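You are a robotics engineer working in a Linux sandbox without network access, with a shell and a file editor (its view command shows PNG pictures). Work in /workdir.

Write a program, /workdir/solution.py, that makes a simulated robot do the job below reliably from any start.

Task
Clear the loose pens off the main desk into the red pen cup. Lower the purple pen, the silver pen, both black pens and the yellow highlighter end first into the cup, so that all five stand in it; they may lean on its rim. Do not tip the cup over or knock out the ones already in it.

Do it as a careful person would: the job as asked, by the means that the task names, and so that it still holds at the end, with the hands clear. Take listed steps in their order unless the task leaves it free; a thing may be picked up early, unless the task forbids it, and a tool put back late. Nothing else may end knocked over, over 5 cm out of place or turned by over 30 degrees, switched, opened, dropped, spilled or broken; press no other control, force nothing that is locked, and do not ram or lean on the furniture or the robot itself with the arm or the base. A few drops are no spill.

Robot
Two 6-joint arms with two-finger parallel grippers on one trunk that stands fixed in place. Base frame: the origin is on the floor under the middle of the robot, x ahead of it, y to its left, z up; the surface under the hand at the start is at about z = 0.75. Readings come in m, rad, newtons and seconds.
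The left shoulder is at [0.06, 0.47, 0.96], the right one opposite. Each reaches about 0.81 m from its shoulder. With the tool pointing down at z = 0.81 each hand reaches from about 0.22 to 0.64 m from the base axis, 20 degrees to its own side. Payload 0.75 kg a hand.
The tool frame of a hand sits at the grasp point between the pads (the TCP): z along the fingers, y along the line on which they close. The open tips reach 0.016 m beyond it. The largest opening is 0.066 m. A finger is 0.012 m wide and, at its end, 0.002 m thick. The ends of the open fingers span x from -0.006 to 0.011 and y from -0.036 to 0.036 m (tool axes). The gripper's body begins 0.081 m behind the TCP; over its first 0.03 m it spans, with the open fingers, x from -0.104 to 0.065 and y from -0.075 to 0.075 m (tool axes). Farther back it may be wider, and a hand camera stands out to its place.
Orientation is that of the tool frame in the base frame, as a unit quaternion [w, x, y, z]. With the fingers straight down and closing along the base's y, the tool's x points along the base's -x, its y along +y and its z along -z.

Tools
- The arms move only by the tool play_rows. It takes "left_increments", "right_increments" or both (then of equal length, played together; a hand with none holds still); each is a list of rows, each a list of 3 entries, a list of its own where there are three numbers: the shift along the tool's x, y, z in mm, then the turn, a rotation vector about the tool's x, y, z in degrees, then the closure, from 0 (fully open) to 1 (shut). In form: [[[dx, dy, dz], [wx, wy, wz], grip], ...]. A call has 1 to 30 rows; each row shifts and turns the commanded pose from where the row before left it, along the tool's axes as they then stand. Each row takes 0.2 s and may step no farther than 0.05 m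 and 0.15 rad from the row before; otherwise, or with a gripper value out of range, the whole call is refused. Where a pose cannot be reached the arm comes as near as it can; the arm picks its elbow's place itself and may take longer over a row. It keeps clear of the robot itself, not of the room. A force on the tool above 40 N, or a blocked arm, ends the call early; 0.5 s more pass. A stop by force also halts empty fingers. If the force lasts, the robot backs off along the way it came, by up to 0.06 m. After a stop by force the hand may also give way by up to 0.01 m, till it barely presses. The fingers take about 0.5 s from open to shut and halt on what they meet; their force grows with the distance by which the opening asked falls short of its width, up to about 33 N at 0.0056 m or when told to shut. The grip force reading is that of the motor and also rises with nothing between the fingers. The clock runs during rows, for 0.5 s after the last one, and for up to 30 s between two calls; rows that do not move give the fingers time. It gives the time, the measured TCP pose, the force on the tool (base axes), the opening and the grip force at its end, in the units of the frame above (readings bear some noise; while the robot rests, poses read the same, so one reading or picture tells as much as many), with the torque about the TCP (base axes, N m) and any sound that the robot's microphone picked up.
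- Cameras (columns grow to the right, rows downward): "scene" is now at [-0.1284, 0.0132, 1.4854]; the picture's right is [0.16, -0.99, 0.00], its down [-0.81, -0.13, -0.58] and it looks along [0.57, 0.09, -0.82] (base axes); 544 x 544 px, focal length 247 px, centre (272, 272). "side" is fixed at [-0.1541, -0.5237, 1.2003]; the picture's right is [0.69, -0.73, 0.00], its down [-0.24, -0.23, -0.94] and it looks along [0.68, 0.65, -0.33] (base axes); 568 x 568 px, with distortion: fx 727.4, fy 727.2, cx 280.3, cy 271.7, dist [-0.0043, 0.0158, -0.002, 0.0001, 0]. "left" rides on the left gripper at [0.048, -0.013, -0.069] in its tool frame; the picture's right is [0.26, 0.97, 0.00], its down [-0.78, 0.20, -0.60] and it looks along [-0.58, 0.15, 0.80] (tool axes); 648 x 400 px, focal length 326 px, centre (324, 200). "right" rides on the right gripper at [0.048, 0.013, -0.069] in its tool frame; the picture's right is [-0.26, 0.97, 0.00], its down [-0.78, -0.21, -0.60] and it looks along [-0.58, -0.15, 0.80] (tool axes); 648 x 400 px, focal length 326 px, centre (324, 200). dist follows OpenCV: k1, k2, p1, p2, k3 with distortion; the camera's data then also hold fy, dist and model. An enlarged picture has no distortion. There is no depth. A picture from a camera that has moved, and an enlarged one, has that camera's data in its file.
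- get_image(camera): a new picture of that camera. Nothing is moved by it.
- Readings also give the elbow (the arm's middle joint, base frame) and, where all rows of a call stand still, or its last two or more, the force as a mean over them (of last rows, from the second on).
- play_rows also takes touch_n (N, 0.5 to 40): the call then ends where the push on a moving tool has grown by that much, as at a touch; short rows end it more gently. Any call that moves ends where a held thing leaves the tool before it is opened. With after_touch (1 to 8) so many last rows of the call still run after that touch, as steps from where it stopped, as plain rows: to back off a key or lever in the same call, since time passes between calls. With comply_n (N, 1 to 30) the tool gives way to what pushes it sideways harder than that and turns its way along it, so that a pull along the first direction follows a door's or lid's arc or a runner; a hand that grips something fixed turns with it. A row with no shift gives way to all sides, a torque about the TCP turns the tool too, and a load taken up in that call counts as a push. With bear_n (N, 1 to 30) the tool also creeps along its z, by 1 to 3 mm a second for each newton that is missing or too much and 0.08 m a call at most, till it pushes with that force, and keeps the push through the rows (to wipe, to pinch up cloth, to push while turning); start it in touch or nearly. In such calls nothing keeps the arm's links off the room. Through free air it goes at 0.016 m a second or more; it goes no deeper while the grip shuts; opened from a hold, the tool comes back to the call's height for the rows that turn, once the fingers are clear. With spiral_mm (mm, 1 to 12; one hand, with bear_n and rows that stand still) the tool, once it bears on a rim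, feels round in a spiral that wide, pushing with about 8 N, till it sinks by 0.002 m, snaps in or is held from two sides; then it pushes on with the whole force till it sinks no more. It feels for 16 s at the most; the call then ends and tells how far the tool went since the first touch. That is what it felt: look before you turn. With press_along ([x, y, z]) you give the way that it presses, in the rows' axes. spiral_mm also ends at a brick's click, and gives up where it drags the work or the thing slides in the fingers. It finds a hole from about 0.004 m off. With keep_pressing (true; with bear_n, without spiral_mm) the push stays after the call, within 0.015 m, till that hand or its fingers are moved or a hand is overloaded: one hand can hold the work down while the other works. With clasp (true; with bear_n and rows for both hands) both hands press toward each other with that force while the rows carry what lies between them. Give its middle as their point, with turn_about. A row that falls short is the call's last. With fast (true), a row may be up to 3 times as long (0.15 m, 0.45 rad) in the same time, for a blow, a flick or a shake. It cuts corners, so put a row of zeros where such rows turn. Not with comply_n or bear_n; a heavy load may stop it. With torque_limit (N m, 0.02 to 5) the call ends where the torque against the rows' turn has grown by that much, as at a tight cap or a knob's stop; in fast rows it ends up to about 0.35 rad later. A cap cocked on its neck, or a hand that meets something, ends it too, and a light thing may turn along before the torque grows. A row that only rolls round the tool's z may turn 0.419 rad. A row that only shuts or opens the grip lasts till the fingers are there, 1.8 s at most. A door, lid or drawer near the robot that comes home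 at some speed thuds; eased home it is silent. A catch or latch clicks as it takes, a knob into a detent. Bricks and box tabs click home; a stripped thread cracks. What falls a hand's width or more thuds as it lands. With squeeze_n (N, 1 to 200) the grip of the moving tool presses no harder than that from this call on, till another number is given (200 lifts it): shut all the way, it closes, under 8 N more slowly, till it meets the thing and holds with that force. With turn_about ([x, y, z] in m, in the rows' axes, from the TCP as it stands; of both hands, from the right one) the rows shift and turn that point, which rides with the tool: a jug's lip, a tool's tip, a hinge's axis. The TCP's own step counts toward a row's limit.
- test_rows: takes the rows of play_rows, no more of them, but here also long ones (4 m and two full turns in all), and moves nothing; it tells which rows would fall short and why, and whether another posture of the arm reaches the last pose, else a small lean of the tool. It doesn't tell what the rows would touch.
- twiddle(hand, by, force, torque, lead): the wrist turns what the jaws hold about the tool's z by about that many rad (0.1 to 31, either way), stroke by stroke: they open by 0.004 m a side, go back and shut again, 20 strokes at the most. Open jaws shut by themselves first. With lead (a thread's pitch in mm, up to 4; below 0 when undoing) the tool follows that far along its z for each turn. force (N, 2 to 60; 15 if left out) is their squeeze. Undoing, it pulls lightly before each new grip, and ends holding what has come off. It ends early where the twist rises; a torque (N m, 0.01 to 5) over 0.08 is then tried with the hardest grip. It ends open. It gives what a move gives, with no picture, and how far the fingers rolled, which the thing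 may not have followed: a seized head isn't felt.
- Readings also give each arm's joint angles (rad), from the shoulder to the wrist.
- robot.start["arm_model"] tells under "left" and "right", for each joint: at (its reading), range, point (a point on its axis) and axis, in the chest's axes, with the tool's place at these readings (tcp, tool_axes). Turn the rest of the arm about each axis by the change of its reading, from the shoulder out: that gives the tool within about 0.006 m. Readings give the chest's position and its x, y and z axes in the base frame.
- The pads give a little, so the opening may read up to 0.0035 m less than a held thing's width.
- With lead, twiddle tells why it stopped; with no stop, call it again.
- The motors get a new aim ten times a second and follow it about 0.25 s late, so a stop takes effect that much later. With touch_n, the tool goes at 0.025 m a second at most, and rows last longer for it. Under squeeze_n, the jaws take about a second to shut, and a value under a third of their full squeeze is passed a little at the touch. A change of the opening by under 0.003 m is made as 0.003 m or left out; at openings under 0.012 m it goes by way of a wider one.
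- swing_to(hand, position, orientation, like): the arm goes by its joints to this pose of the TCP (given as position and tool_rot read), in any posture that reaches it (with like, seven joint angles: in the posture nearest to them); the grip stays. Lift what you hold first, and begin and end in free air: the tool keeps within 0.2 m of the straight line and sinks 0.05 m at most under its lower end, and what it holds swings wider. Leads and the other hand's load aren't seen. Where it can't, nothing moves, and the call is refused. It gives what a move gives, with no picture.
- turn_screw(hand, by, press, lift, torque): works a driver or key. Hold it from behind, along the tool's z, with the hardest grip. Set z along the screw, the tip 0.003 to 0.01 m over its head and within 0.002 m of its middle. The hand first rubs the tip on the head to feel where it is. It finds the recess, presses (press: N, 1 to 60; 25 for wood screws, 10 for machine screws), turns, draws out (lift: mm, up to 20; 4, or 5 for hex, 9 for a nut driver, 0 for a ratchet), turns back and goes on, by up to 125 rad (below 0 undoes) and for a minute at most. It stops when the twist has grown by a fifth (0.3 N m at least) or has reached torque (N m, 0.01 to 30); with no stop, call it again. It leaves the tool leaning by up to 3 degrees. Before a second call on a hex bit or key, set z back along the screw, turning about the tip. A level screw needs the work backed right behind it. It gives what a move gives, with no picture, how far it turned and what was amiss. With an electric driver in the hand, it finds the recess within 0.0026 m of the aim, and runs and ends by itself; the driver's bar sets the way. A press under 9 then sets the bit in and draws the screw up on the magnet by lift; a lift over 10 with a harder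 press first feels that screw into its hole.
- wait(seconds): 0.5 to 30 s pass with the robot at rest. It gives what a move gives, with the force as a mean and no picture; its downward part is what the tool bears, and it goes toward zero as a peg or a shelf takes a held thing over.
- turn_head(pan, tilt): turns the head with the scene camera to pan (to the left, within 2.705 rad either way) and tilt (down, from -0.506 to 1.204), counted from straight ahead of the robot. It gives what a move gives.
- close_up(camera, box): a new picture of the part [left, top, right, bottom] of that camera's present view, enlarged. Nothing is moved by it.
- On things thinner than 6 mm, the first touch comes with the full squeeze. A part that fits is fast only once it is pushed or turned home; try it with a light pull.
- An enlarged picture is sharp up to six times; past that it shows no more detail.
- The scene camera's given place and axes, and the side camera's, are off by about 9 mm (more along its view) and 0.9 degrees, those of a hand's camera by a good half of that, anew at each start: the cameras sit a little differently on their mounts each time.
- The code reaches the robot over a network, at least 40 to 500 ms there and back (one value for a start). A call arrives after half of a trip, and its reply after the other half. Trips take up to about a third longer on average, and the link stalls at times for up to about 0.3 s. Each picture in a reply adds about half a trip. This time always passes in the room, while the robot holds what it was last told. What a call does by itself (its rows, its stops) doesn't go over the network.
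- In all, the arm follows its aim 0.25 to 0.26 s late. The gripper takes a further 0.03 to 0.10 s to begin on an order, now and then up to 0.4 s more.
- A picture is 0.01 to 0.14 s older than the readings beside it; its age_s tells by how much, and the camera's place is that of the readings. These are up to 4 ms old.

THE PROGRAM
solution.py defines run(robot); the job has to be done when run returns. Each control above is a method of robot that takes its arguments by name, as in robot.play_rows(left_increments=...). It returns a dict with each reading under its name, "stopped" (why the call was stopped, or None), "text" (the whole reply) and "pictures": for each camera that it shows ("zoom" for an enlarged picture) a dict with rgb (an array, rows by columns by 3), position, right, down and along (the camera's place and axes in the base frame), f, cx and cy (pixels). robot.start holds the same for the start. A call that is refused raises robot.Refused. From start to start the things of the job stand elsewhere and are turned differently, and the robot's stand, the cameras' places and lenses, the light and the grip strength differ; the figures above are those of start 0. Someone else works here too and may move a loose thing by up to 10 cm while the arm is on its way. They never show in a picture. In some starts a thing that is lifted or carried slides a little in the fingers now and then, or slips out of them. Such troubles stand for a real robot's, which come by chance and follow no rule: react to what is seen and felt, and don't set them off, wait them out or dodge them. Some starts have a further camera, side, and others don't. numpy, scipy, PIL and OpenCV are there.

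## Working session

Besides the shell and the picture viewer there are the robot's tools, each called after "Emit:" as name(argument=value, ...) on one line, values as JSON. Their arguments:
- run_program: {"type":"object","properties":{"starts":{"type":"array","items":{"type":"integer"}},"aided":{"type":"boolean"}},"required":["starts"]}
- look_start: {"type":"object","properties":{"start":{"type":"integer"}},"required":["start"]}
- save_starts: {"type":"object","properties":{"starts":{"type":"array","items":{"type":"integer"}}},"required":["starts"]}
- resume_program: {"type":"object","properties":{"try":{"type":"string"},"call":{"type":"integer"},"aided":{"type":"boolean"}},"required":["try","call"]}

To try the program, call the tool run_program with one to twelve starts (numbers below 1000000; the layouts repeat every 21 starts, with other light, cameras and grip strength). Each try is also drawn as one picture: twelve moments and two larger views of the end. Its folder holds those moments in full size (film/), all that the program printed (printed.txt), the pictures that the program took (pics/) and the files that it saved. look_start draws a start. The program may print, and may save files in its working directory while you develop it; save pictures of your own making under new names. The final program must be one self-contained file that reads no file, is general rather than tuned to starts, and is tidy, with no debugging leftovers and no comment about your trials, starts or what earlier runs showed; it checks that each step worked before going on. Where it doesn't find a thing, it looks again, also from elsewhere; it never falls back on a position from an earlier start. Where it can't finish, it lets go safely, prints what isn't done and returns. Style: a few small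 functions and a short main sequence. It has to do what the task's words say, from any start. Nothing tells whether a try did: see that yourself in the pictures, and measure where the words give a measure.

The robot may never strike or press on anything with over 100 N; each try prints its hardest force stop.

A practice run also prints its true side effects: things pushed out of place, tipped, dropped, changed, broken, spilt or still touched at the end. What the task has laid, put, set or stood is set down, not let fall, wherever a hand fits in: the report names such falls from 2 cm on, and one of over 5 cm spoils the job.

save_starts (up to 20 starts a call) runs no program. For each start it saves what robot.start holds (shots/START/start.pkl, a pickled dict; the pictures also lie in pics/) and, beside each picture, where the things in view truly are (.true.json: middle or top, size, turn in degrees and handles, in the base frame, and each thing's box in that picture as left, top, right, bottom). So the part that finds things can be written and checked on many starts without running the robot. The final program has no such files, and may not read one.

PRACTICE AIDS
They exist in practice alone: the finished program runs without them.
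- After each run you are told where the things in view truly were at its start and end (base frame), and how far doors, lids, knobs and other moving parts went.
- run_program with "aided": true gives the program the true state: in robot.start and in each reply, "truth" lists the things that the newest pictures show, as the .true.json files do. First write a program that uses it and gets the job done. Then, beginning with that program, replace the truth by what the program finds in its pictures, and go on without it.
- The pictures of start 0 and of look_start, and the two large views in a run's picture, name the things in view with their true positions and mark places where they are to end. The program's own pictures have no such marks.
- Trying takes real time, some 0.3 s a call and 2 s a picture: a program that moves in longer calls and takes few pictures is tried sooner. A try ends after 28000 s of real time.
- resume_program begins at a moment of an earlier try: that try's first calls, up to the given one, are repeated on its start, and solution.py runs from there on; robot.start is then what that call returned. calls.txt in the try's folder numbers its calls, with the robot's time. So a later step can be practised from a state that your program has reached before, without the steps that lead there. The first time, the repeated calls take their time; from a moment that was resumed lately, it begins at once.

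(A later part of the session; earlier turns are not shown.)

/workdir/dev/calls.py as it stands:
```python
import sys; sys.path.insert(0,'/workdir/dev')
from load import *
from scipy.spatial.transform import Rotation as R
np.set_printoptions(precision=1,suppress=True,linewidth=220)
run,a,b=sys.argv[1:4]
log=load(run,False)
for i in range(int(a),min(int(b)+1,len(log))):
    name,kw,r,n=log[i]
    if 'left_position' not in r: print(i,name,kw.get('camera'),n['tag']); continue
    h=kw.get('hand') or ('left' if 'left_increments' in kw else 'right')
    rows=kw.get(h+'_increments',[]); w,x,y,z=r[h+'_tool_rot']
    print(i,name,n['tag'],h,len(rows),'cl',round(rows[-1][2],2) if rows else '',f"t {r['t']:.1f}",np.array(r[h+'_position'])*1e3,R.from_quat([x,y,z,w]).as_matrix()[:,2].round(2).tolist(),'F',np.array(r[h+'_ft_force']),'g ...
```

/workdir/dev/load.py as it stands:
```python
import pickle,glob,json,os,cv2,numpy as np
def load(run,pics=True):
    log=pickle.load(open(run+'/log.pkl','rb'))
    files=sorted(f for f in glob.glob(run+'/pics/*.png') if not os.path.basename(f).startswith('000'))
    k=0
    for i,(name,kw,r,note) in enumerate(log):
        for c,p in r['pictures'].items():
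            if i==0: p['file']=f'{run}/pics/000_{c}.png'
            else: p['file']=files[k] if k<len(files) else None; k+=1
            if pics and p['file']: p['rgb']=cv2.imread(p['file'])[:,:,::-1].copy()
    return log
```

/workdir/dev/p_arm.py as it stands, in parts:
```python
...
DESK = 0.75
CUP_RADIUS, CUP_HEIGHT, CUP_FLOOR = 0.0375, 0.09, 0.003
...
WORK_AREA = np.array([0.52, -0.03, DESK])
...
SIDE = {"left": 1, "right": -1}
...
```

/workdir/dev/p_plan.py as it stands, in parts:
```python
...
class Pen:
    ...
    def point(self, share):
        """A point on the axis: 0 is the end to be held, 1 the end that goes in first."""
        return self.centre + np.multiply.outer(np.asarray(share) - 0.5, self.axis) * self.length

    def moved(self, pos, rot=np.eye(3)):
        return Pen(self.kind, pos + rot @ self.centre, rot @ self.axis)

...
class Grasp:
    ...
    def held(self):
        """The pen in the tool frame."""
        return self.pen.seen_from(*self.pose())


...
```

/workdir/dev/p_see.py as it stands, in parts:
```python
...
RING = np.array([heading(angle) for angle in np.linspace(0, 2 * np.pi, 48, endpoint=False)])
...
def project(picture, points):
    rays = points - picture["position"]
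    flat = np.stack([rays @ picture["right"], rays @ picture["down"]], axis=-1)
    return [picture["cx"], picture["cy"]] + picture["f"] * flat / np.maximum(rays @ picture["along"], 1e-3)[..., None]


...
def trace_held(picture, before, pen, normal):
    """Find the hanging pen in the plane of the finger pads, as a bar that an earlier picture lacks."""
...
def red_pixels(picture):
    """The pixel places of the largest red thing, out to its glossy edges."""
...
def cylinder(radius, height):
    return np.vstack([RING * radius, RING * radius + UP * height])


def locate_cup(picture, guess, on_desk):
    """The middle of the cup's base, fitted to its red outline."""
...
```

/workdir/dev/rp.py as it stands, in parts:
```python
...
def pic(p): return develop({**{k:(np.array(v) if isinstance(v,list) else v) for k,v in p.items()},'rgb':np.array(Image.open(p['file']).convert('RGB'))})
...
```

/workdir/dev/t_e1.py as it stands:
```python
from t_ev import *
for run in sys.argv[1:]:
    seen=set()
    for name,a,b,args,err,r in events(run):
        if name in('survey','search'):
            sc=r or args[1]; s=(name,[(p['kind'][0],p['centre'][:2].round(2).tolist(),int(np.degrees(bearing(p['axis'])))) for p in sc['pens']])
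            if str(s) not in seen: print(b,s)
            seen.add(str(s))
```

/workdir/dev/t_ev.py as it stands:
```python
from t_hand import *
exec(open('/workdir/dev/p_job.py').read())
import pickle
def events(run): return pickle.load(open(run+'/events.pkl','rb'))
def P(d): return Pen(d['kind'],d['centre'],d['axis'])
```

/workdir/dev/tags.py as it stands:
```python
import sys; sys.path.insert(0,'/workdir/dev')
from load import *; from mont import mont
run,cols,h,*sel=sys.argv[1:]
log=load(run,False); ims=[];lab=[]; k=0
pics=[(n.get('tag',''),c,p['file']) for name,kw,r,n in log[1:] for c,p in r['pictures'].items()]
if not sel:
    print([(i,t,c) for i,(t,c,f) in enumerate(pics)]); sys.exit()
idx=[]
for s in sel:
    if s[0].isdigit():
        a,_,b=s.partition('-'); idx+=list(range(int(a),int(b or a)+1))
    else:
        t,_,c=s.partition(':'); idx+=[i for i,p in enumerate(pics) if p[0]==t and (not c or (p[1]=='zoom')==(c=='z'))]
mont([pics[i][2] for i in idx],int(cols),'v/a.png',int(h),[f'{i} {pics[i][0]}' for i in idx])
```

```bash
cd /workdir; grep -v "^SURVEY\|!stow" runs/015_start115/dbg.txt | cut -c1-260 | head -70
```

```text
PLAN purple left stub 35 tilt 20 roll 0 at [0.499 0.194] az -44 cost 6.6 call 9
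   offset [1, -18, 0] p7
 |p9 0.67 [-25, 7] 5d |p10 0.48 [9, -2] 5d |p11 0.53 noend [5, -2] -0d |p12 0.55 [9, -1] -0d |down 27 [10, -6, 27] F-4 |p13 0.27 noend [6, -18] 11d |p14 0.35 noend [-9, -7] -0d |p15 0.55 noend [-10, 4] -9d |p16 0.81 [-3, 2] -0d |down 5 [0, 5, 5] F-6 |p17 0.70 
  !pick call 46 pic 17: the fingers did not close on the pen
PLAN purple left stub 25 tilt 10 roll 7 at [0.493 0.175] az -36 cost 7.4 call 55
   offset [-1, -15, 0] p24
 |p26 0.67 [-4, 10] 2d |p27 0.65 [-1, -2] 6d |p28 0.52 [3, 0] -0d |down 1 [1, 0, 2] F-4 |p29 0.72 [3, -1] -3d |seat [0.7, -1.5, -1.9] F7 gap 0.0085
   p30 held 0.90 d [-2, -8, -27] tip [-11, 7, 131] axis [-0.19  0.26 -0.95] err [12, -2, -23]
 |down -4 [2, 2, -4] F4  !insert call 98 pic 31: the red outline is not that of the upright cup
PLAN purple left stub 45 tilt 20 roll 0 at [0.498 0.173] az -36 cost 7.0 call 119
   offset [-1, -15, 0] p38
 |p40 0.59 [-23, 7] 5d |p41 0.39 [16, -6] 10d |p42 0.51 [0, 3] -8d |p43 0.66 noend [3, -1] -0d |p44 0.82 noend [2, 0] -0d |p45 0.82 noend [1, 0] -0d |down -1 [2, 3, -1] F-5 |p46 0.83 noend [3, 0] -0d |seat [-0.1, -0.3, 0.0] F10 gap 0.0091
   p47 held 0.86 d [3, -24, -18] tip [-5, -18, 139] axis [-0.17 -0.04 -0.99] err [11, -4, -16]
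   p48 held 0.89 d [0, -1, 1] tip [-10, -1, 156] axis [-0.21  0.   -0.98] err [10, -3, -15]
 |down -1 [3, 3, -1] F4  !insert call 170 pic 49: the red outline is not that of the upright cup
PLAN purple left stub 25 tilt 10 roll 7 at [0.5   0.174] az -32 cost 7.6 call 190
   offset [0, -15, 0] p56
 |p58 0.63 [-8, 7] 3d |p59 0.45 [4, -5] 10d |p60 0.52 [2, 1] -3d |down 1 [1, 3, 2] F-3 |p61 0.58 [6, 0] -3d |seat [0.3, -1.8, -2.1] F6 gap 0.0081
   p62 held 0.91 d [-1, -10, -25] tip [-9, 3, 134] axis [-0.18  0.26 -0.95] err [14, -3, -22]
   p63 held 0.93 d [0, 0, 0] tip [-6, 13, 160] axis [-0.18  0.26 -0.95] err [15, -4, -23]
 |down -3 [2, 2, -3] F5 |released [([-7, -2], 17)]
PLAN silver left stub 25 tilt 30 roll 0 at [0.401 0.082] az -100 cost 4.2 call 246
   offset [-3, -15, 0] p71
 |p73 0.88 [-5, 3] 3d |p74 0.91 [-2, -2] 5d |p75 0.83 [-1, 1] -0d |down 0 [2, 2, 0] F-1 |p76 0.78 [1, 0] -0d |seat [0.5, 0.1, 0.1] F7 gap 0.0091
   p77 held 0.82 d [-2, -5, -18] tip [-11, -4, 139] axis [-0.2   0.04 -0.98] err [11, -4, -20]
 |down 1 [2, 0, 1] F5 |released [([10, -6], 0), ([-5, 3], 18)]
PLAN black right stub 25 tilt 38 roll 0 at [ 0.365 -0.256] az 8 cost 4.6 call 297
   offset [2, -7, 0] p83
 |p85 0.71 [10, -10] 2d |p86 0.74 [0, -1] -0d |p87 0.75 [0, 1] -1d |down 1 [0, 1, 2] F-6 |p88 0.74 [-2, 0] -0d |seat [0.1, -0.1, -0.2] F9 gap 0.0091
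   p89 held 0.93 d [-1, 3, -7] tip [-9, 0, 150] axis [-0.19  0.   -0.98] err [-2, -5, -9]
 |down 13 [0, 1, 13] F-6  !insert call 335 pic 90: the red outline is not that of the upright cup
PLAN black right stub 25 tilt 30 roll 0 at [ 0.383 -0.182] az 0 cost 5.0 call 354
   offset [1, 1, 0] p95
 |p97 0.65 [10, -15] 2d |p98 0.69 [0, -1] -0d |p99 0.76 [-1, 1] -0d |p100 0.76 [0, 0] -0d |down 1 [0, 2, 2] F-4 |p101 0.72 [-1, 0] -0d |seat [-0.2, -0.8, -0.8] F11 gap 0.0092
   p102 held 0.89 d [1, 11, -7] tip [-8, 10, 149] axis [-0.2   0.02 -0.98] err [-1, -5, -10]
   p103 held 0.94 d [0, 0, -1] tip [-12, 1, 156] axis [-0.2   0.02 -0.98] err [0, -4, -10]
 |down 17 [2, 0, 17] F-6  !insert call 398 pic 104: the red outline is not that of the upright cup
PLAN black right stub 25 tilt 30 roll -7 at [ 0.364 -0.251] az 4 cost 4.8 call 418
   offset [1, -1, 0] p109
 |p111 0.65 [11, -22] 5d |p112 0.72 [-1, 0] -0d |p113 0.72 [-2, 3] -3d |p114 0.74 [0, -2] 2d |down 3 [-1, 0, 3] F-7 |p115 0.74 [-2, 1] 1d |seat [0.4, -0.8, -1.1] F10 gap 0.009
   p116 held 0.88 d [1, 11, -10] tip [-11, 12, 147] axis [-0.18 -0.   -0.98] err [1, -3, -12]
   p117 held 0.93 d [0, 0, -1] tip [-9, -1, 158] axis [-0.19  0.   -0.98] err [2, -4, -12]
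 |down -4 [-3, 0, -4] F5  !insert call 460 pic 118: the red outline is not that of the upright cup
PLAN black right stub 25 tilt 38 roll 0 at [ 0.36  -0.249] az 4 cost 4.4 call 480
   offset [2, -7, 0] p123
 |p125 0.69 [9, -11] 5d |p126 0.76 [-1, 0] -1d |p127 0.76 [0, 0] -0d |down 3 [-1, 1, 2] F-6 |p128 0.73 [-3, 1] -0d |seat [0.6, -0.3, -0.3] F8 gap 0.0091
   p129 held 0.91 d [0, 3, -6] tip [-11, 3, 155] axis [-0.19 -0.01 -0.98] err [-3, -3, -6]
 |down 19 [0, 3, 23] F-4   p130 held 0.91 d [0, 2, 0] tip [-12, 5, 160] axis [-0.21  0.03 -0.98] err [-3, -3, -7]
 |down 16 [-2, 2, 17] F-4  !insert call 531 pic 131: the red outline is not that of the upright cup
PLAN black right stub 25 tilt 20 roll 0 at [ 0.383 -0.18 ] az 0 cost 6.0 call 550
   offset [2, 4, 0] p136
 |p138 0.57 [10, -21] 2d |p139 0.62 [-1, -1] -0d |p140 0.74 [-1, 1] -0d |p141 0.73 [0, 1] -0d |down 6 [-2, 0, 6] F-6 |p142 0.72 [-3, 1] -0d |seat [0.1, -1.7, -2.0] F5 gap 0.009
   p143 held 0.90 d [3, 20, -10] tip [-5, 18, 148] axis [-0.19  0.04 -0.98] err [1, -3, -11]
   p144 held 0.94 d [0, 0, 0] tip [-10, 0, 159] axis [-0.2   0.04 -0.98] err [1, -3, -12]
 |down -3 [-1, 1, -3] F5  !insert call 593 pic 145: the red outline is not that of the upright cup
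PLAN black right stub 25 tilt 10 roll 0 at [ 0.496 -0.24 ] az -176 cost 6.0 call 614
   offset [2, -5, 0] p150
 |p152 0.76 [-5, 18] 3d |p153 0.75 [0, 2] -1d |p154 0.82 [2, 0] -2d |p155 0.89 noend [1, -2] 2d |p156 0.86 [0, 0] -0d |down -1 [-1, 2, 0] F-4 |p157 0.82 [1, -1] -0d |seat [0.3, -0.7, -0.7] F7 gap 0.0091
  !insert call 642 pic 157: stopped in row 7 (right hand): the held thing left the tool; the commanded pose is now the measured one
PLAN black right stub 25 tilt 30 roll -7 at [ 0.354 -0.24 ] az 4 cost 4.7 call 651
   offset [2, -4, 0] p162
 |p164 0.67 [9, -13] -0d |p165 0.72 [-1, -2] -0d |p166 0.70 [-1, 0] -0d |down 3 [1, -1, 3] F-6 |p167 0.72 [-2, 2] -0d |seat [-0.1, -1.0, -1.0] F8 gap 0.0091
   p168 held 0.88 d [0, 10, -11] tip [-8, 7, 149] axis [-0.18  0.03 -0.98] err [3, -4, -13]
 |down -4 [1, -2, -4] F5 |released [([15, -1], 0), ([12, -19], 1), ([3, 0], 8)]
  !survey call 696 pic 170: the red outline is not that of the upright cup
PLAN yellow right stub 19 tilt 30 roll 0 at [ 0.386 -0.154] az 4 cost 3.4 call 701
   offset [2, -4, 0] p175
 |p177 0.65 [7, -12] 3d |p178 0.82 [-2, -1] -0d |p179 0.79 [0, 0] -0d |down 3 [2, 1, 4] F-6 |p180 0.76 [-4, 2] -0d |seat [-0.3, -0.7, -0.6] F12 gap 0.014
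   sound: ['heard: thud']
  !insert call 723 pic 180: stopped in row 12 (right hand): the held thing left the tool; the commanded pose is now the measured one
```

```bash
cd /workdir; python3 dev/tags.py runs/015_start115 4 330 0-3 31 90 170 171 9 12 13 180
```

```text
(no output)
```

View /workdir/v/a.png

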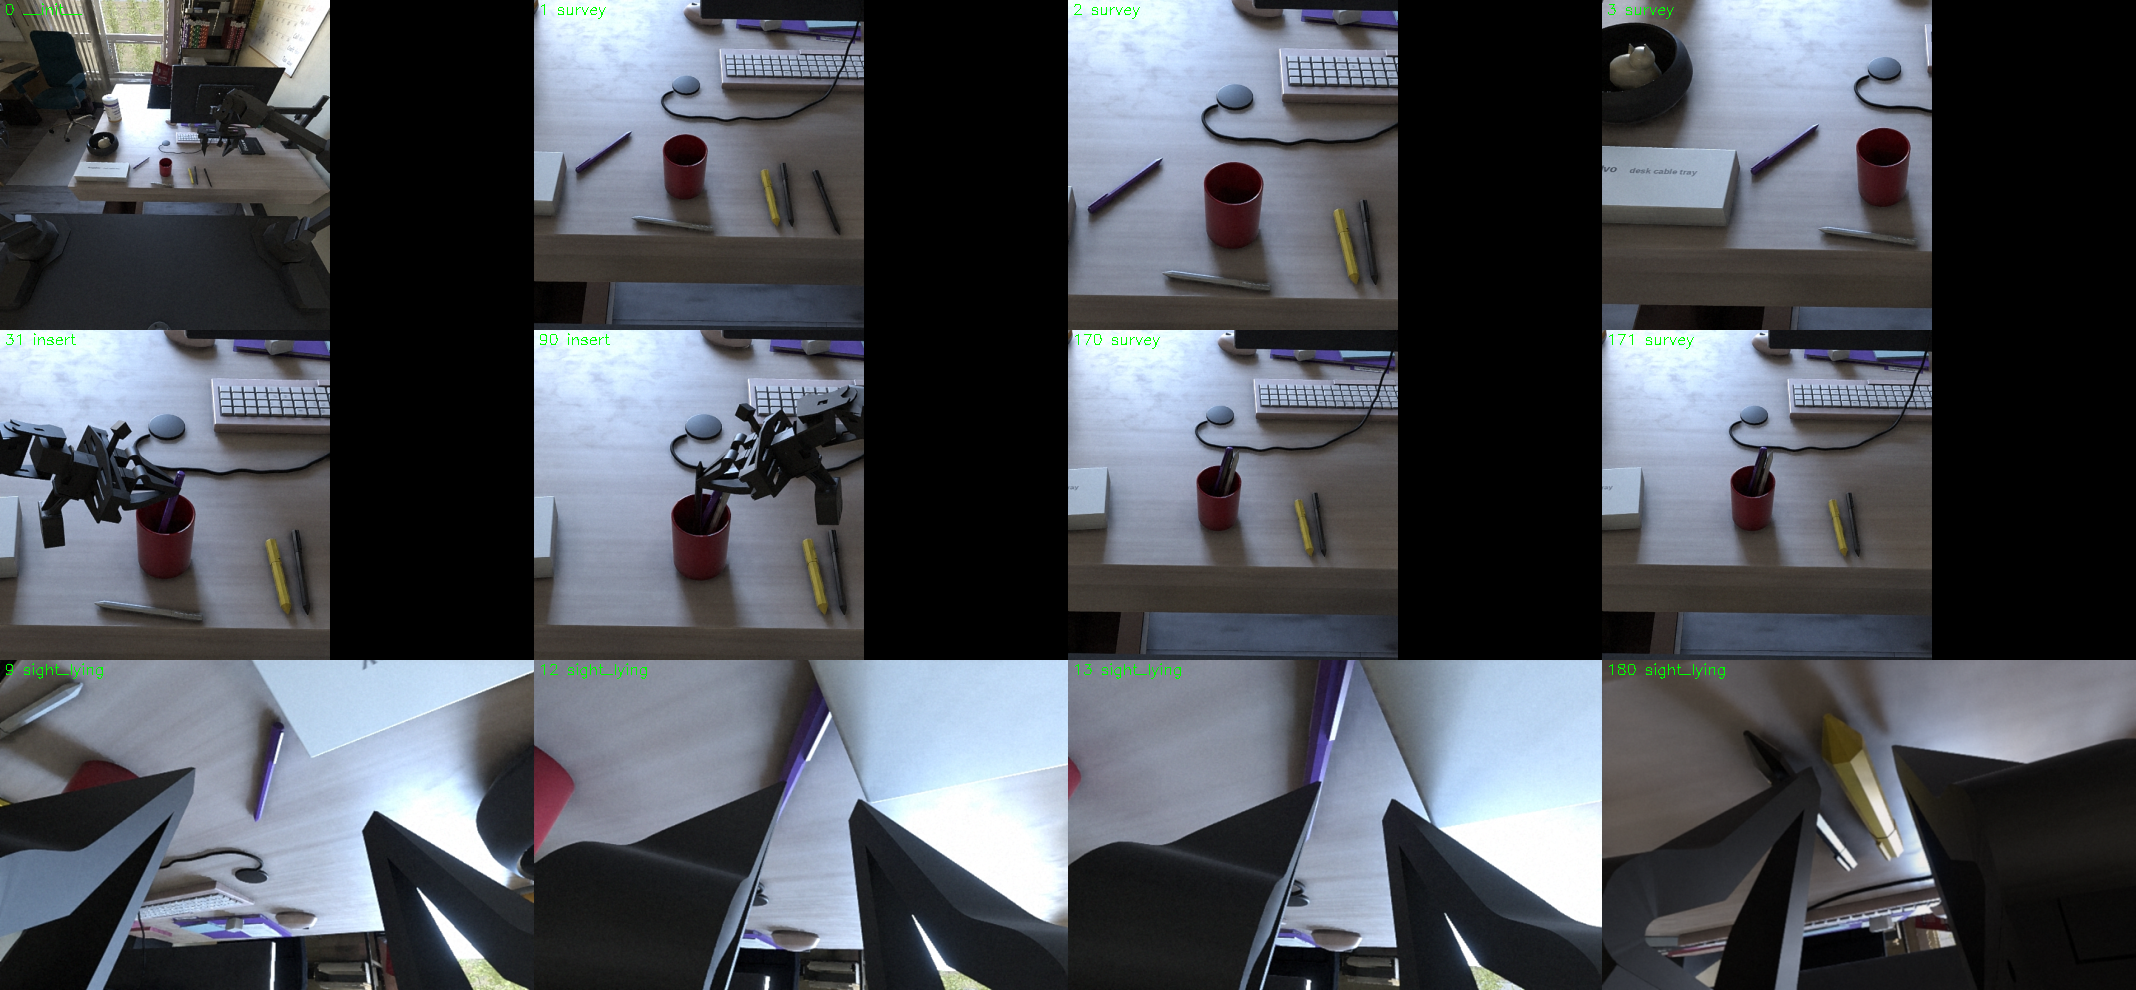

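```bash
cd /workdir; grep -v "^SURVEY\|!stow" runs/015_start107/dbg.txt | cut -c1-240 | sed -n '1,8p;20,36p'; echo; grep -v "^SURVEY\|!stow" runs/015_start120/dbg.txt | cut -c1-220 | head -13; grep -B3 "!pick\|!insert" runs/015_start120/dbg.txt | tail -9 | cut -c1-220;  grep -B3 "!pick\|!insert" runs/015_start125/dbg.txt | cut -c1-220; grep "SURVEY\|PLAN" runs/015_start109/dbg.txt | cut -c1-90
```

```text
PLAN purple left stub 25 tilt 30 roll 0 at [0.584 0.2  ] az -4 cost 4.4 call 9
   offset [-12, -11, 0] p7
 |p9 0.71 [-19, 25] 3d |p10 0.74 [-2, 3] 1d |p11 0.53 [12, -3] 3d |p12 0.40 [3, -3] 3d |down -3 [6, 3, -2] F-5 |p13 0.45 [6, 0] -5d |seat [0.8, -1.9, -1.6] F8 gap 0.0092
   p14 held 0.81 d [6, -23, -1] tip [3, -23, 156] axis [-0.12  0.01 -0.99] err [25, -1, 12]
   p15 held 0.73 d [0, 1, 0] tip [-7, 2, 159] axis [-0.12  0.01 -0.99] err [25, 0, 12]
 |down 98 [5, 1, 98] F-4   p16 held 0.74 d [-1, 2, -1] tip [-5, 4, 160] axis [-0.13  0.04 -0.99] err [24, -1, 12]
 |down 98 [5, 1, 99] F-6   p17 held 0.71 d [0, 1, 0] tip [-5, 2, 161] axis [-0.13  0.04 -0.99] err [25, -1, 11]
 |down 98 [1, 2, 98] F-6   p18 held 0.69 d [0, 1, 0] tip [-4, 4, 160] axis [-0.13  0.05 -0.99] err [24, -1, 10]
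   p51 held 0.85 d [0, 1, 0] tip [-6, 1, 164] axis [-0.12  0.03 -0.99] err [11, -1, 5]
 |down 7 [4, 0, 8] F-6 |released [([18, -3], 0), ([-12, 1], 1)]
PLAN black right stub 25 tilt 30 roll 0 at [ 0.542 -0.208] az -8 cost 4.3 call 212
   offset [-26, 0, 0] p59
 |p61 0.58 [26, -17] -0d |p62 0.70 [-2, 2] -1d |p63 0.80 [-1, 5] -0d |p64 0.57 noend [-20, -2] -0d |p65 0.78 noend [-16, 2] -2d |p66 0.77 noend [-21, -1] -0d |down 1 [-1, 0, 1] F-5 |p67 0.80 noend [-21, -2] 2d |p68 0.78 noend [-17, -1] -0d 
  !pick call 253 pic 70: the fingers did not close on the pen
PLAN black right stub 25 tilt 30 roll 0 at [ 0.449 -0.2  ] az -8 cost 4.1 call 262
   offset [-25, -1, 0] p77
 |p79 0.57 [29, -18] -0d |p80 0.72 [-3, 2] -0d |p81 0.74 [-3, 6] -3d |p82 0.80 [0, 0] 2d |down 1 [-1, -1, 1] F-7 |p83 0.82 [-2, 2] -0d |seat [0.1, 0.0, 0.1] F7 gap 0.0092
   p84 held 0.94 d [-2, 0, -9] tip [-8, -3, 149] axis [-0.21 -0.   -0.98] err [11, 0, -15]
 |down -1 [1, -1, -1] F4 |released [([19, 0], 0), ([17, -12], 1), ([-3, -2], 9)]
PLAN black right stub 25 tilt 30 roll 0 at [ 0.547 -0.176] az 4 cost 4.4 call 318
   offset [-25, -1, 0] p92
 |p94 0.67 [20, -21] -0d |p95 0.76 [-1, 2] -0d |p96 0.83 [1, 5] -0d |p97 0.83 [0, 2] -1d |down 11 [1, 2, 11] F-5 |p98 0.77 [-9, 4] -0d |p99 0.80 [-1, -2] 1d |down 3 [-3, 3, 2] F-6 |p100 0.78 [-4, 2] -0d  !pinch call 353 pic 100: the fingers
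  !pick call 353 pic 100: the fingers did not close on the pen
PLAN black right stub 25 tilt 20 roll 0 at [ 0.547 -0.176] az 4 cost 5.1 call 362
   offset [-29, 7, 0] p107

PLAN purple left stub 25 tilt 10 roll 7 at [0.555 0.203] az -152 cost 6.9 call 9
   offset [19, -9, 0] p7
  !pick call 15 pic 8: out of reach
PLAN purple left stub 25 tilt 10 roll 7 at [0.555 0.203] az -152 cost 6.9 call 21
   offset [18, -9, 0] p15
  !pick call 27 pic 16: out of reach
PLAN purple left stub 25 tilt 10 roll 7 at [0.555 0.203] az -152 cost 6.9 call 33
   offset [18, -9, 0] p23
  !pick call 39 pic 24: out of reach
PLAN purple left stub 25 tilt 10 roll -13 at [0.431 0.137] az 28 cost 10.2 call 45
   offset [18, -8, 0] p31
 |p33 0.87 [7, 17] -1d |p34 0.87 [-1, 1] -0d |p35 0.90 [2, -2] -0d |p36 0.92 [1, -1] -0d |down 2 [-2, 1, 2] F-3 |p37 0.94 [0, 0] -0d |seat [0.0, -1.8, -1.6] F8 gap 0.0079
   p38 held 0.75 d [2, -13, -6] tip [-11, 2, 149] axis [-0.26  0.25 -0.93] err [1, 0, -7]
PLAN black right stub 25 tilt 30 roll 0 at [ 0.454 -0.146] az -4 cost 4.2 call 230
   offset [-3, 12, 0] p87
 |p89 0.68 [17, -8] -3d |p90 0.78 [0, 2] -0d |p91 0.79 [0, 1] -0d |down 10 [-1, 0, 9] F-6 |p92 0.76 [-9, 2] -0d  !pinch call 252 pic 92: the fingers did not close on the pen
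  !pick call 252 pic 92: the fingers did not close on the pen
--
PLAN yellow right stub 19 tilt 30 roll 0 at [ 0.394 -0.091] az 4 cost 3.6 call 313
   offset [-3, 11, 0] p112
 |p114 0.70 [17, -9] -3d |p115 0.83 [-1, 2] -0d |p116 0.82 [0, 0] -0d |down 4 [2, 0, 5] F-4 |p117 0.80 [-6, 2] -1d |seat [0.7, -0.6, -0.7] F11 gap 0.014
  !insert call 338 pic 117: stopped in row 11 (right hand): the held thing left the tool; the commanded pose is now the measured one
PLAN black right stub 25 tilt 30 roll 0 at [ 0.428 -0.264] az -28 cost 3.9 call 135
   offset [8, 10, 0] p39
 |p41 0.77 [17, 2] -0d  !trace_lying call 144 pic 42: the pen is not where it was
  !pick call 144 pic 42: the pen is not where it was
--
PLAN black right stub 25 tilt 30 roll 0 at [ 0.296 -0.207] az 4 cost 4.0 call 204
   offset [8, 11, 0] p60
 |p62 0.77 [13, -5] -0d |p63 0.80 [-3, -1] -0d |p64 0.79 [-3, 0] -0d |down -0 [0, 1, 0] F-4 |p65 0.76 [-2, 0] -0d |seat [0.3, -0.5, 0.0] F10 gap 0.0092
  !insert call 227 pic 65: stopped in row 8 (right hand): the held thing left the tool; the commanded pose is now the measured one
--
SURVEY t 543 cup [406, -35] y true [423, -39] [([10, -11], 0), ([13, 10], 0), ([12, -1], 0), ([22, 0], 0)]
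PLAN yellow right stub 19 tilt 10 roll -13 at [ 0.526 -0.143] az 176 cost 10.0 call 296
   offset [6, 13, 0] p86
  !pick call 299 pic 87: out of reach
SURVEY t 10 cup [429, -35] ypsbb true [446, -21] []
PLAN purple left stub 25 tilt 20 roll 0 at [0.472 0.164] az -72 cost 4.9 call 9
SURVEY t 110 cup [429, -35] ysbb true [446, -21] [([11, -3], 0)]
PLAN silver left stub 25 tilt 30 roll 0 at [0.329 0.033] az 24 cost 4.2 call 68
SURVEY t 195 cup [429, -35] ybb true [446, -21] [([12, -2], 0), ([7, -14], 0)]
PLAN black right stub 25 tilt 30 roll 0 at [ 0.336 -0.197] az -8 cost 3.8 call 122
SURVEY t 282 cup [437, -37] yb true [455, -23] [([18, 10], 0), ([10, -9], 0), ([14, 1], 1)
PLAN black right stub 25 tilt 20 roll -7 at [ 0.309 -0.292] az 20 cost 6.8 call 176
SURVEY t 375 cup [445, -41] y true [463, -27] [([16, 12], 0), ([10, -9], 0), ([22, 1], 1),
PLAN yellow right stub 19 tilt 38 roll 0 at [ 0.312 -0.156] az 20 cost 4.0 call 231
SURVEY t 461 cup [461, -42]  true [479, -28] [([16, 12], 0), ([9, -12], 0), ([22, 0], 1), 
```

```bash
cd /workdir/dev; python3 t_e1.py ../runs/015_start125 ../runs/015_start120 ../runs/015_start107 | sed 's/survey//; s/[(), ]\+/ /g' | cut -c1-150; cd ..; python3 dev/calls.py runs/015_start107 36 44 | cut -c1-190
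```

```text
9 '' [ 'y' [0.47 -0.14] 176 'p' [0.36 0.11] 164 's' [0.38 0.06] 176 'b' [0.37 -0.2] 4 'b' [0.49 -0.3] 152 ] 
67 '' [ 'y' [0.47 -0.14] 176 's' [0.38 0.06] 176 'b' [0.37 -0.2] 4 'b' [0.49 -0.3] 152 ] 
135 '' [ 'y' [0.47 -0.14] 176 'b' [0.37 -0.2] 4 'b' [0.49 -0.3] 152 ] 
152 '' [ 'y' [0.47 -0.14] 176 'b' [0.37 -0.2] 4 'b' [0.4 -0.28] 152 ] 
204 '' [ 'y' [0.47 -0.14] 176 'b' [0.37 -0.2] 4 ] 
236 '' [ 'y' [0.47 -0.14] 176 'b' [0.35 -0.2] 4 ] 
296 '' [ 'y' [0.47 -0.14] 176 ] 
367 '' [] 
9 '' [ 'y' [0.45 -0.09] 4 'p' [0.49 0.17] 28 's' [0.44 0.11] 0 'b' [0.52 -0.15] 176 'b' [0.46 -0.23] 164 ] 
102 '' [ 'y' [0.45 -0.09] 4 's' [0.44 0.11] 0 'b' [0.52 -0.15] 176 'b' [0.46 -0.23] 164 ] 
160 '' [ 'y' [0.45 -0.09] 4 'b' [0.52 -0.15] 176 'b' [0.46 -0.23] 164 ] 
179 '' [ 'y' [0.45 -0.09] 4 'b' [0.52 -0.15] 176 'b' [0.43 -0.28] 164 ] 
230 '' [ 'y' [0.45 -0.09] 4 'b' [0.52 -0.15] 176 ] 
313 '' [ 'y' [0.45 -0.09] 4 ] 
347 '' [ 'y' [0.39 -0.11] 20 ] 
402 '' [] 
9 '' [ 'y' [0.58 -0.08] 36 'p' [0.65 0.2] 176 's' [0.49 0.13] 4 'b' [0.62 -0.17] 4 'b' [0.61 -0.22] 172 ] 
88 '' [ 'y' [0.58 -0.08] 36 'p' [0.66 0.2] 176 's' [0.49 0.13] 4 'b' [0.62 -0.17] 4 'b' [0.61 -0.22] 172 ] 
147 '' [ 'y' [0.58 -0.08] 36 's' [0.49 0.13] 4 'b' [0.62 -0.17] 4 'b' [0.61 -0.22] 172 ] 
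212 '' [ 'y' [0.58 -0.08] 36 'b' [0.62 -0.17] 4 'b' [0.61 -0.22] 172 ] 
262 '' [ 'y' [0.58 -0.08] 36 'b' [0.62 -0.17] 4 'b' [0.52 -0.21] 172 ] 
318 '' [ 'y' [0.58 -0.08] 36 'b' [0.62 -0.17] 4 ] 
419 '' [ 'y' [0.58 -0.08] 36 ] 
476 '' [] 
36 play_rows move left 4 cl 0.79 t 62.0 [599.4 221.2 764.6] [0.5, 0.08, -0.86] F [-15.3   8.4   7.5] gap 0.014 0.1 [0.54, 0.87, 1.32, -0.6, 0.62, 1.1] 
37 play_rows grip left 3 cl 1.0 t 63.5 [599.8 221.1 764.9] [0.51, 0.08, -0.86] F [-8.5  5.3  5.4] gap 0.0092 32.9 [0.54, 0.87, 1.32, -0.6, 0.62, 1.11] 
38 play_rows move left 12 cl 1.0 t 66.6 [600.4 220.3 938.1] [0.51, 0.07, -0.86] F [  1.3   1.  -10.2] gap 0.009 33.1 [0.54, 0.61, 1.18, -0.4, 0.97, 0.84] 
39 play_rows swing left 30 cl 1.0 t 73.3 [ 542.6   33.1 1023.4] [0.12, -0.82, -0.57] F [ 1.9 -1.4  5.7] gap 0.009 33.0 [0.54, 0.68, 0.96, 0.88, 0.98, 2.1] 
40 play_rows swing left 3 cl 1.0 t 74.6 [ 541.6   29.1 1021.8] [0.12, -0.84, -0.53] F [-3.1  3.1  3.1] gap 0.009 32.9 [0.54, 0.68, 0.98, 0.94, 0.96, 2.12] 
41 close_up scene sight_held
42 play_rows swing left 5 cl 1.0 t 76.8 [ 531.7   52.7 1025.2] [0.12, -0.84, -0.54] F [ 22.6 -13.3   1.1] gap 0.009 32.5 [0.51, 0.59, 1.13, 0.98, 0.95, 2.04] 
43 close_up scene sight_held
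44 play_rows move left 5 cl 1.0 t 79.1 [537.8  52.2 996.4] [0.12, -0.84, -0.53] F [ 2.6 -0.9  6. ] gap 0.009 33.5 [0.5, 0.63, 1.15, 1.02, 0.92, 1.97] 
```

```bash
cd /workdir; for r in runs/014* runs/015*; do echo -n "${r:9} "; awk '/^PLAN/{h=substr($3,1,1)} /offset/{o=$2} /held/{for(i=1;i<=NF;i++) if($i=="err"){e=$(i+1)}} /released/{printf "%s%s/%s ",h,o,e}' $r/dbg.txt | tr -d '[,'; echo; done; cat > dev/t_lag.py <<'E'
from rp import *
for run in sys.argv[1:]:
    log=load(run,False)
    for name,a,b,args,err,r in events(run):
        if name=='descend' and not err and args[3][0]==0.024:
            h=args[0]['hand']; L=[log[i][2] for i in range(a,b)]; H=args[3]
            lag=[round((l[h+'_position'][2]-args[1][2]-z)*1e3) for l,z in zip(L,H)]
            if r>0.0045: print(run[-3:],a,round(r*1e3),lag[:-1],[round(l[h+'_ft_force'][2]) for l in L[:-1]],[l[h+'_grasp_force'] for l in L[:-1]])
E
cd dev; python3 t_lag.py ../runs/015*; cd ..; python3 dev/tags.py runs/015_start107 3 330 7 14 16 
```

```text
start108 l5/-4 l5/-4 r-6/-1 r-7/2 r-8/1 
start114 l12/3 l10/1 r6/-4 r9/-1 r8/-1 
start118 l8/-5 l5/0 r5/8 r7/3 r7/5 
start119 l-20/-6 l-21/-5 r-26/-4 r-27/-2 r-23/-3 
start121 l16/-2 l16/-17 r8/-1 r12/-8 r10/-3 
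start123 l-9/-3 l-11/2 r-8/1 r-8/1 r-9/3 
start107 l-12/18 l-13/11 r-25/11 r-29/15 r-26/7 
start109 l16/6 l16/6 r25/-8 r22/-5 r25/-5 
start115 l0/15 l-3/11 r2/3 
start116 l1/4 l-2/-3 r1/1 r1/0 r5/-2 
start120 l18/1 l16/1 r-1/8 r-3/11 r-3/9 
start124 l2/-2 l3/-2 r-10/6 r-10/10 r-13/15 
start125 l14/6 l12/12 r8/5 r6/4 r11/3 
start142 l13/-6 l12/-5 r8/-4 r7/-3 r4/-3 
107 163 7 [-1, -1, 0, 2] [4, 6, 7, 6] [0.0, 0.0, 0.0, 0.1]
107 246 9 [0, -3, 0] [6, 6, 6] [0.1, 0.0, 0.0]
107 336 11 [-1, 4, 4, 6] [4, 5, 4, 6] [0.2, 0.1, 0.0, 0.2]
115 27 27 [16, 27, 19, 22] [18, 26, 18, 21] [0.6, 1.4, 0.0, 0.0]
115 39 5 [-9, -6, -4] [1, 4, 6] [0.2, 0.1, 0.0]
115 565 6 [1, 1, -1, 1] [4, 5, 6, 5] [0.1, 0.0, 0.0, 0.1]
120 245 10 [-1, -2, 1] [3, 6, 5] [0.2, 0.1, 0.0]
125 317 6 [-1, 1, 2, 3, 5] [5, 7, 6, 8, 10] [0.1, 0.0, 0.0, 0.0, 0.8]
```

View /workdir/v/a.png

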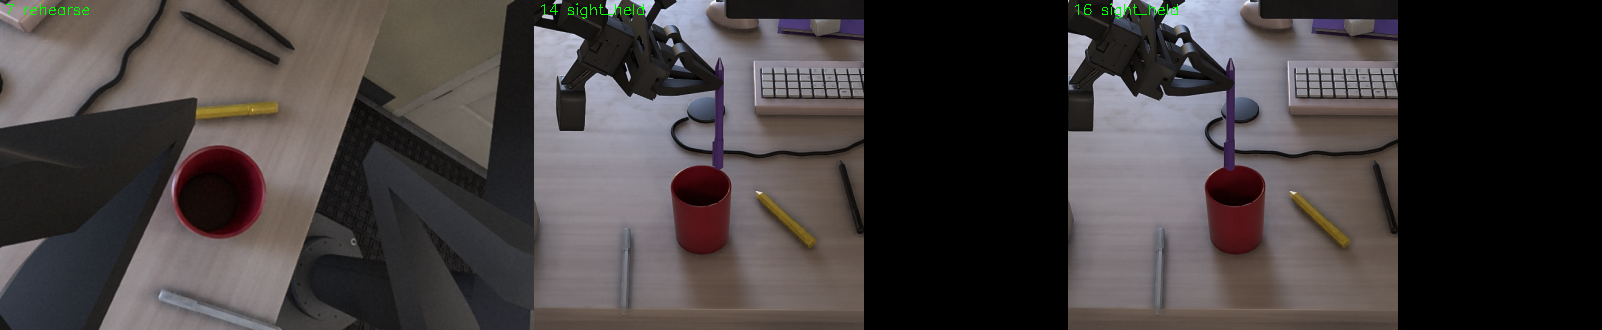

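```bash
cd /workdir/dev; cat > t_dz.py <<'E'
from rp import *
rows=[]
for run in sys.argv[1:]:
    log=load(run,False); first=False
    for name,a,b,args,err,r in events(run):
        if name=='pick' and not err: first=True
        if name=='survey' and r: ov=pic(log[b-3][2]['pictures']['zoom'])
        if name=='sight_held' and first and not err:
            first=False; arm=args[1]; held=P(args[2]); off=args[3]; T=log[a][2]['truth']; p=pic(log[a][2]['pictures']['zoom'])
            cup=locate_cup(p,args[4]['cup'],True); pos=arm['pos']-off*[1,1,0]; e=held.moved(pos,arm['rot'])
            m=trace_held(p,ov,e,arm['rot'][:,1])
            tc=np.array([t['centre'] for t in T if t['name']=='pen cup'][0]); tc[2]=DESK
            t=max([t for t in T if t['name'] in('pen','highlighter')],key=lambda t:t['centre'][2])
            if not rows: print(t)
            rows.append([int(run[-3:]),SIDE[arm['hand']],*((m.point(1)-e.point(1))*1e3),*((e.centre-cup-(t['centre']-tc))*1e3),*((m.centre-cup-(t['centre']-tc))*1e3),*(off[:2]*1e3),*((cup-tc)[:2]*1e3),e.axis[0],m.axis[0]])
R=np.array(rows); pickle.dump(R,open('/tmp/dz.pkl','wb'))
ok=R[:,4]>-45; R=R[ok]
for n,c in(('x',5),('z',7)):
    w=np.polyfit(R[:,4],R[:,c],1); print(n,'prior err mean/sd',R[:,c].mean().round(1),R[:,c].std().round(1),'fit',w.round(2),'resid',(R[:,c]-np.polyval(w,R[:,4])).std().round(1))
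print('dz',R[:,4].mean(),R[:,4].std(),len(R))
print(R[np.argsort(R[:,4])][::4][:,[0,1,4,5,7,8,10]].round(0).astype(int).tolist())
E
python3 t_dz.py ../runs/013* ../runs/014* ../runs/015*
```

```text
{'name': 'pen', 'centre': [0.475, 0.034, 0.966], 'size': [0.14, 0.011, 0.009], 'yaw': -4.0, 'tilt': 81, 'foot_top_z': [0.896, 1.036]}
x prior err mean/sd 1.9 6.0 fit [-0.47 -2.48] resid 4.3
z prior err mean/sd 0.7 6.6 fit [-0.38 -2.89] resid 5.6
dz -9.34094478846388 8.86757810240732 95
[[107, 1, -42, 19, 12, 20, -29], [115, 1, -25, 15, 3, 14, -22], [120, -1, -19, 11, 0, 11, -18], [125, -1, -16, 5, 11, 4, -5], [123, -1, -15, 6, 3, 4, -11], [121, 1, -13, -2, 12, -2, -1], [118, -1, -13, 12, -1, 11, -14], [115, -1, -11, 3, -2, 3, -13], [109, 1, -11, 3, 0, 6, -11], [115, -1, -10, -2, -1, 1, -11], [121, -1, -9, 1, 4, -1, -5], [124, 1, -8, -4, 7, -2, -2], [142, 1, -8, -5, 10, -6, 2], [115, -1, -7, -2, -3, -1, -10], [115, -1, -7, -1, -2, -2, -9], [114, -1, -6, 0, -5, 1, -11], [108, -1, -6, 6, -3, 5, -9], [108, -1, -6, 3, 1, 1, -4], [118, -1, -5, 4, -1, 5, -5], [118, 1, -4, 3, -11, 3, -15], [121, -1, -3, -6, 4, -9, 2], [114, 1, -1, 0, -2, 0, -3], [114, -1, -1, -3, -8, -1, -8], [109, -1, 3, -7, -5, -5, -3]]
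```

```bash
cd /workdir/dev; cat > t_c2.py <<'E'
from rp import *
import os
if not os.path.exists('/tmp/cups.pkl'):
    D=[]
    for run in sorted(glob.glob('../runs/01[45]_*')):
        log=load(run,False)
        for i,(name,kw,r,n) in enumerate(log):
            if name=='close_up' and (n['tag'] in('insert','sight_held','rehearse') or (n['tag']=='survey' and log[i-1][3]['tag']!='survey')):
                p=pic(r['pictures']['zoom']); tc=[t['centre'] for t in r['truth'] if t['name']=='pen cup']
                try: px=red_pixels(p)
                except Trouble: print(run,i,'none'); continue
                D.append((run[-3:]+run[9:11],i,n['tag'],{k:v for k,v in p.items() if k not in('rgb','log')},(px@RING[:,:2].T).max(0)+np.abs(RING[:,:2]).max(1)/2,len(px),np.array(tc[0])))
    pickle.dump(D,open('/tmp/cups.pkl','wb'))
D=pickle.load(open('/tmp/cups.pkl','rb'))
def fit(p,ext,n,use,loss):
    def mis(c): return ((project(p,np.append(c,DESK)+cylinder(CUP_RADIUS,CUP_HEIGHT))@RING[:,:2].T).max(0)-ext)[use]
    f=optimize.least_squares(mis,optimize.least_squares(mis,WORK_AREA[:2]).x,loss=loss,f_scale=0.5,x_scale=0.01)
    return f.x,np.median(np.abs(f.fun))/np.sqrt(n)
for name,use,loss in(('all',RING[:,1]>-2,'soft_l1'),('cauchy',RING[:,1]>-2,'cauchy'),('low',RING[:,1]>-0.2,'soft_l1')):
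    E={};Q=[]
    for run,i,tag,p,ext,n,tc in D:
        c,q=fit(p,ext,n,use,loss); E.setdefault(run,[]).append(c-tc[:2]); Q.append(q)
    e=np.vstack([np.array(v)-np.median(v,axis=0) for v in E.values()])*1e3
    print(name,len(e),'dev',np.percentile(np.abs(e),[50,95,99,100],axis=0).round(1).T.tolist(),'q',np.percentile(Q,[50,95,99,100]).round(3),{k:(np.median(v,axis=0)[0]*1e3).round() .item() for k,v in E.items()})
E
python3 t_c2.py
```

```text
all 458 dev [[0.1, 0.6, 1.0, 1.5], [0.1, 0.9, 1.1, 1.4]] q [0.015 0.044 0.055 0.194] {'10814': -4.0, '11414': -8.0, '11814': -14.0, '11914': 28.0, '12114': -8.0, '12314': 8.0, '10715': 10.0, '10915': -17.0, '11515': -4.0, '11615': 1.0, '12015': -12.0, '12415': 4.0, '12515': -17.0, '14215': -5.0}
cauchy 458 dev [[0.2, 3.7, 7.7, 13.3], [0.2, 4.4, 5.8, 7.1]] q [0.015 0.061 0.091 0.193] {'10814': -4.0, '11414': -8.0, '11814': -15.0, '11914': 28.0, '12114': -8.0, '12314': 8.0, '10715': 11.0, '10915': -17.0, '11515': -5.0, '11615': 2.0, '12015': -11.0, '12415': 4.0, '12515': -17.0, '14215': -5.0}
low 458 dev [[0.1, 0.6, 0.8, 1.1], [0.1, 0.6, 0.8, 1.0]] q [0.008 0.02  0.025 0.041] {'10814': -3.0, '11414': -7.0, '11814': -14.0, '11914': 29.0, '12114': -7.0, '12314': 9.0, '10715': 11.0, '10915': -16.0, '11515': -3.0, '11615': 2.0, '12015': -11.0, '12415': 5.0, '12515': -16.0, '14215': -4.0}
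```

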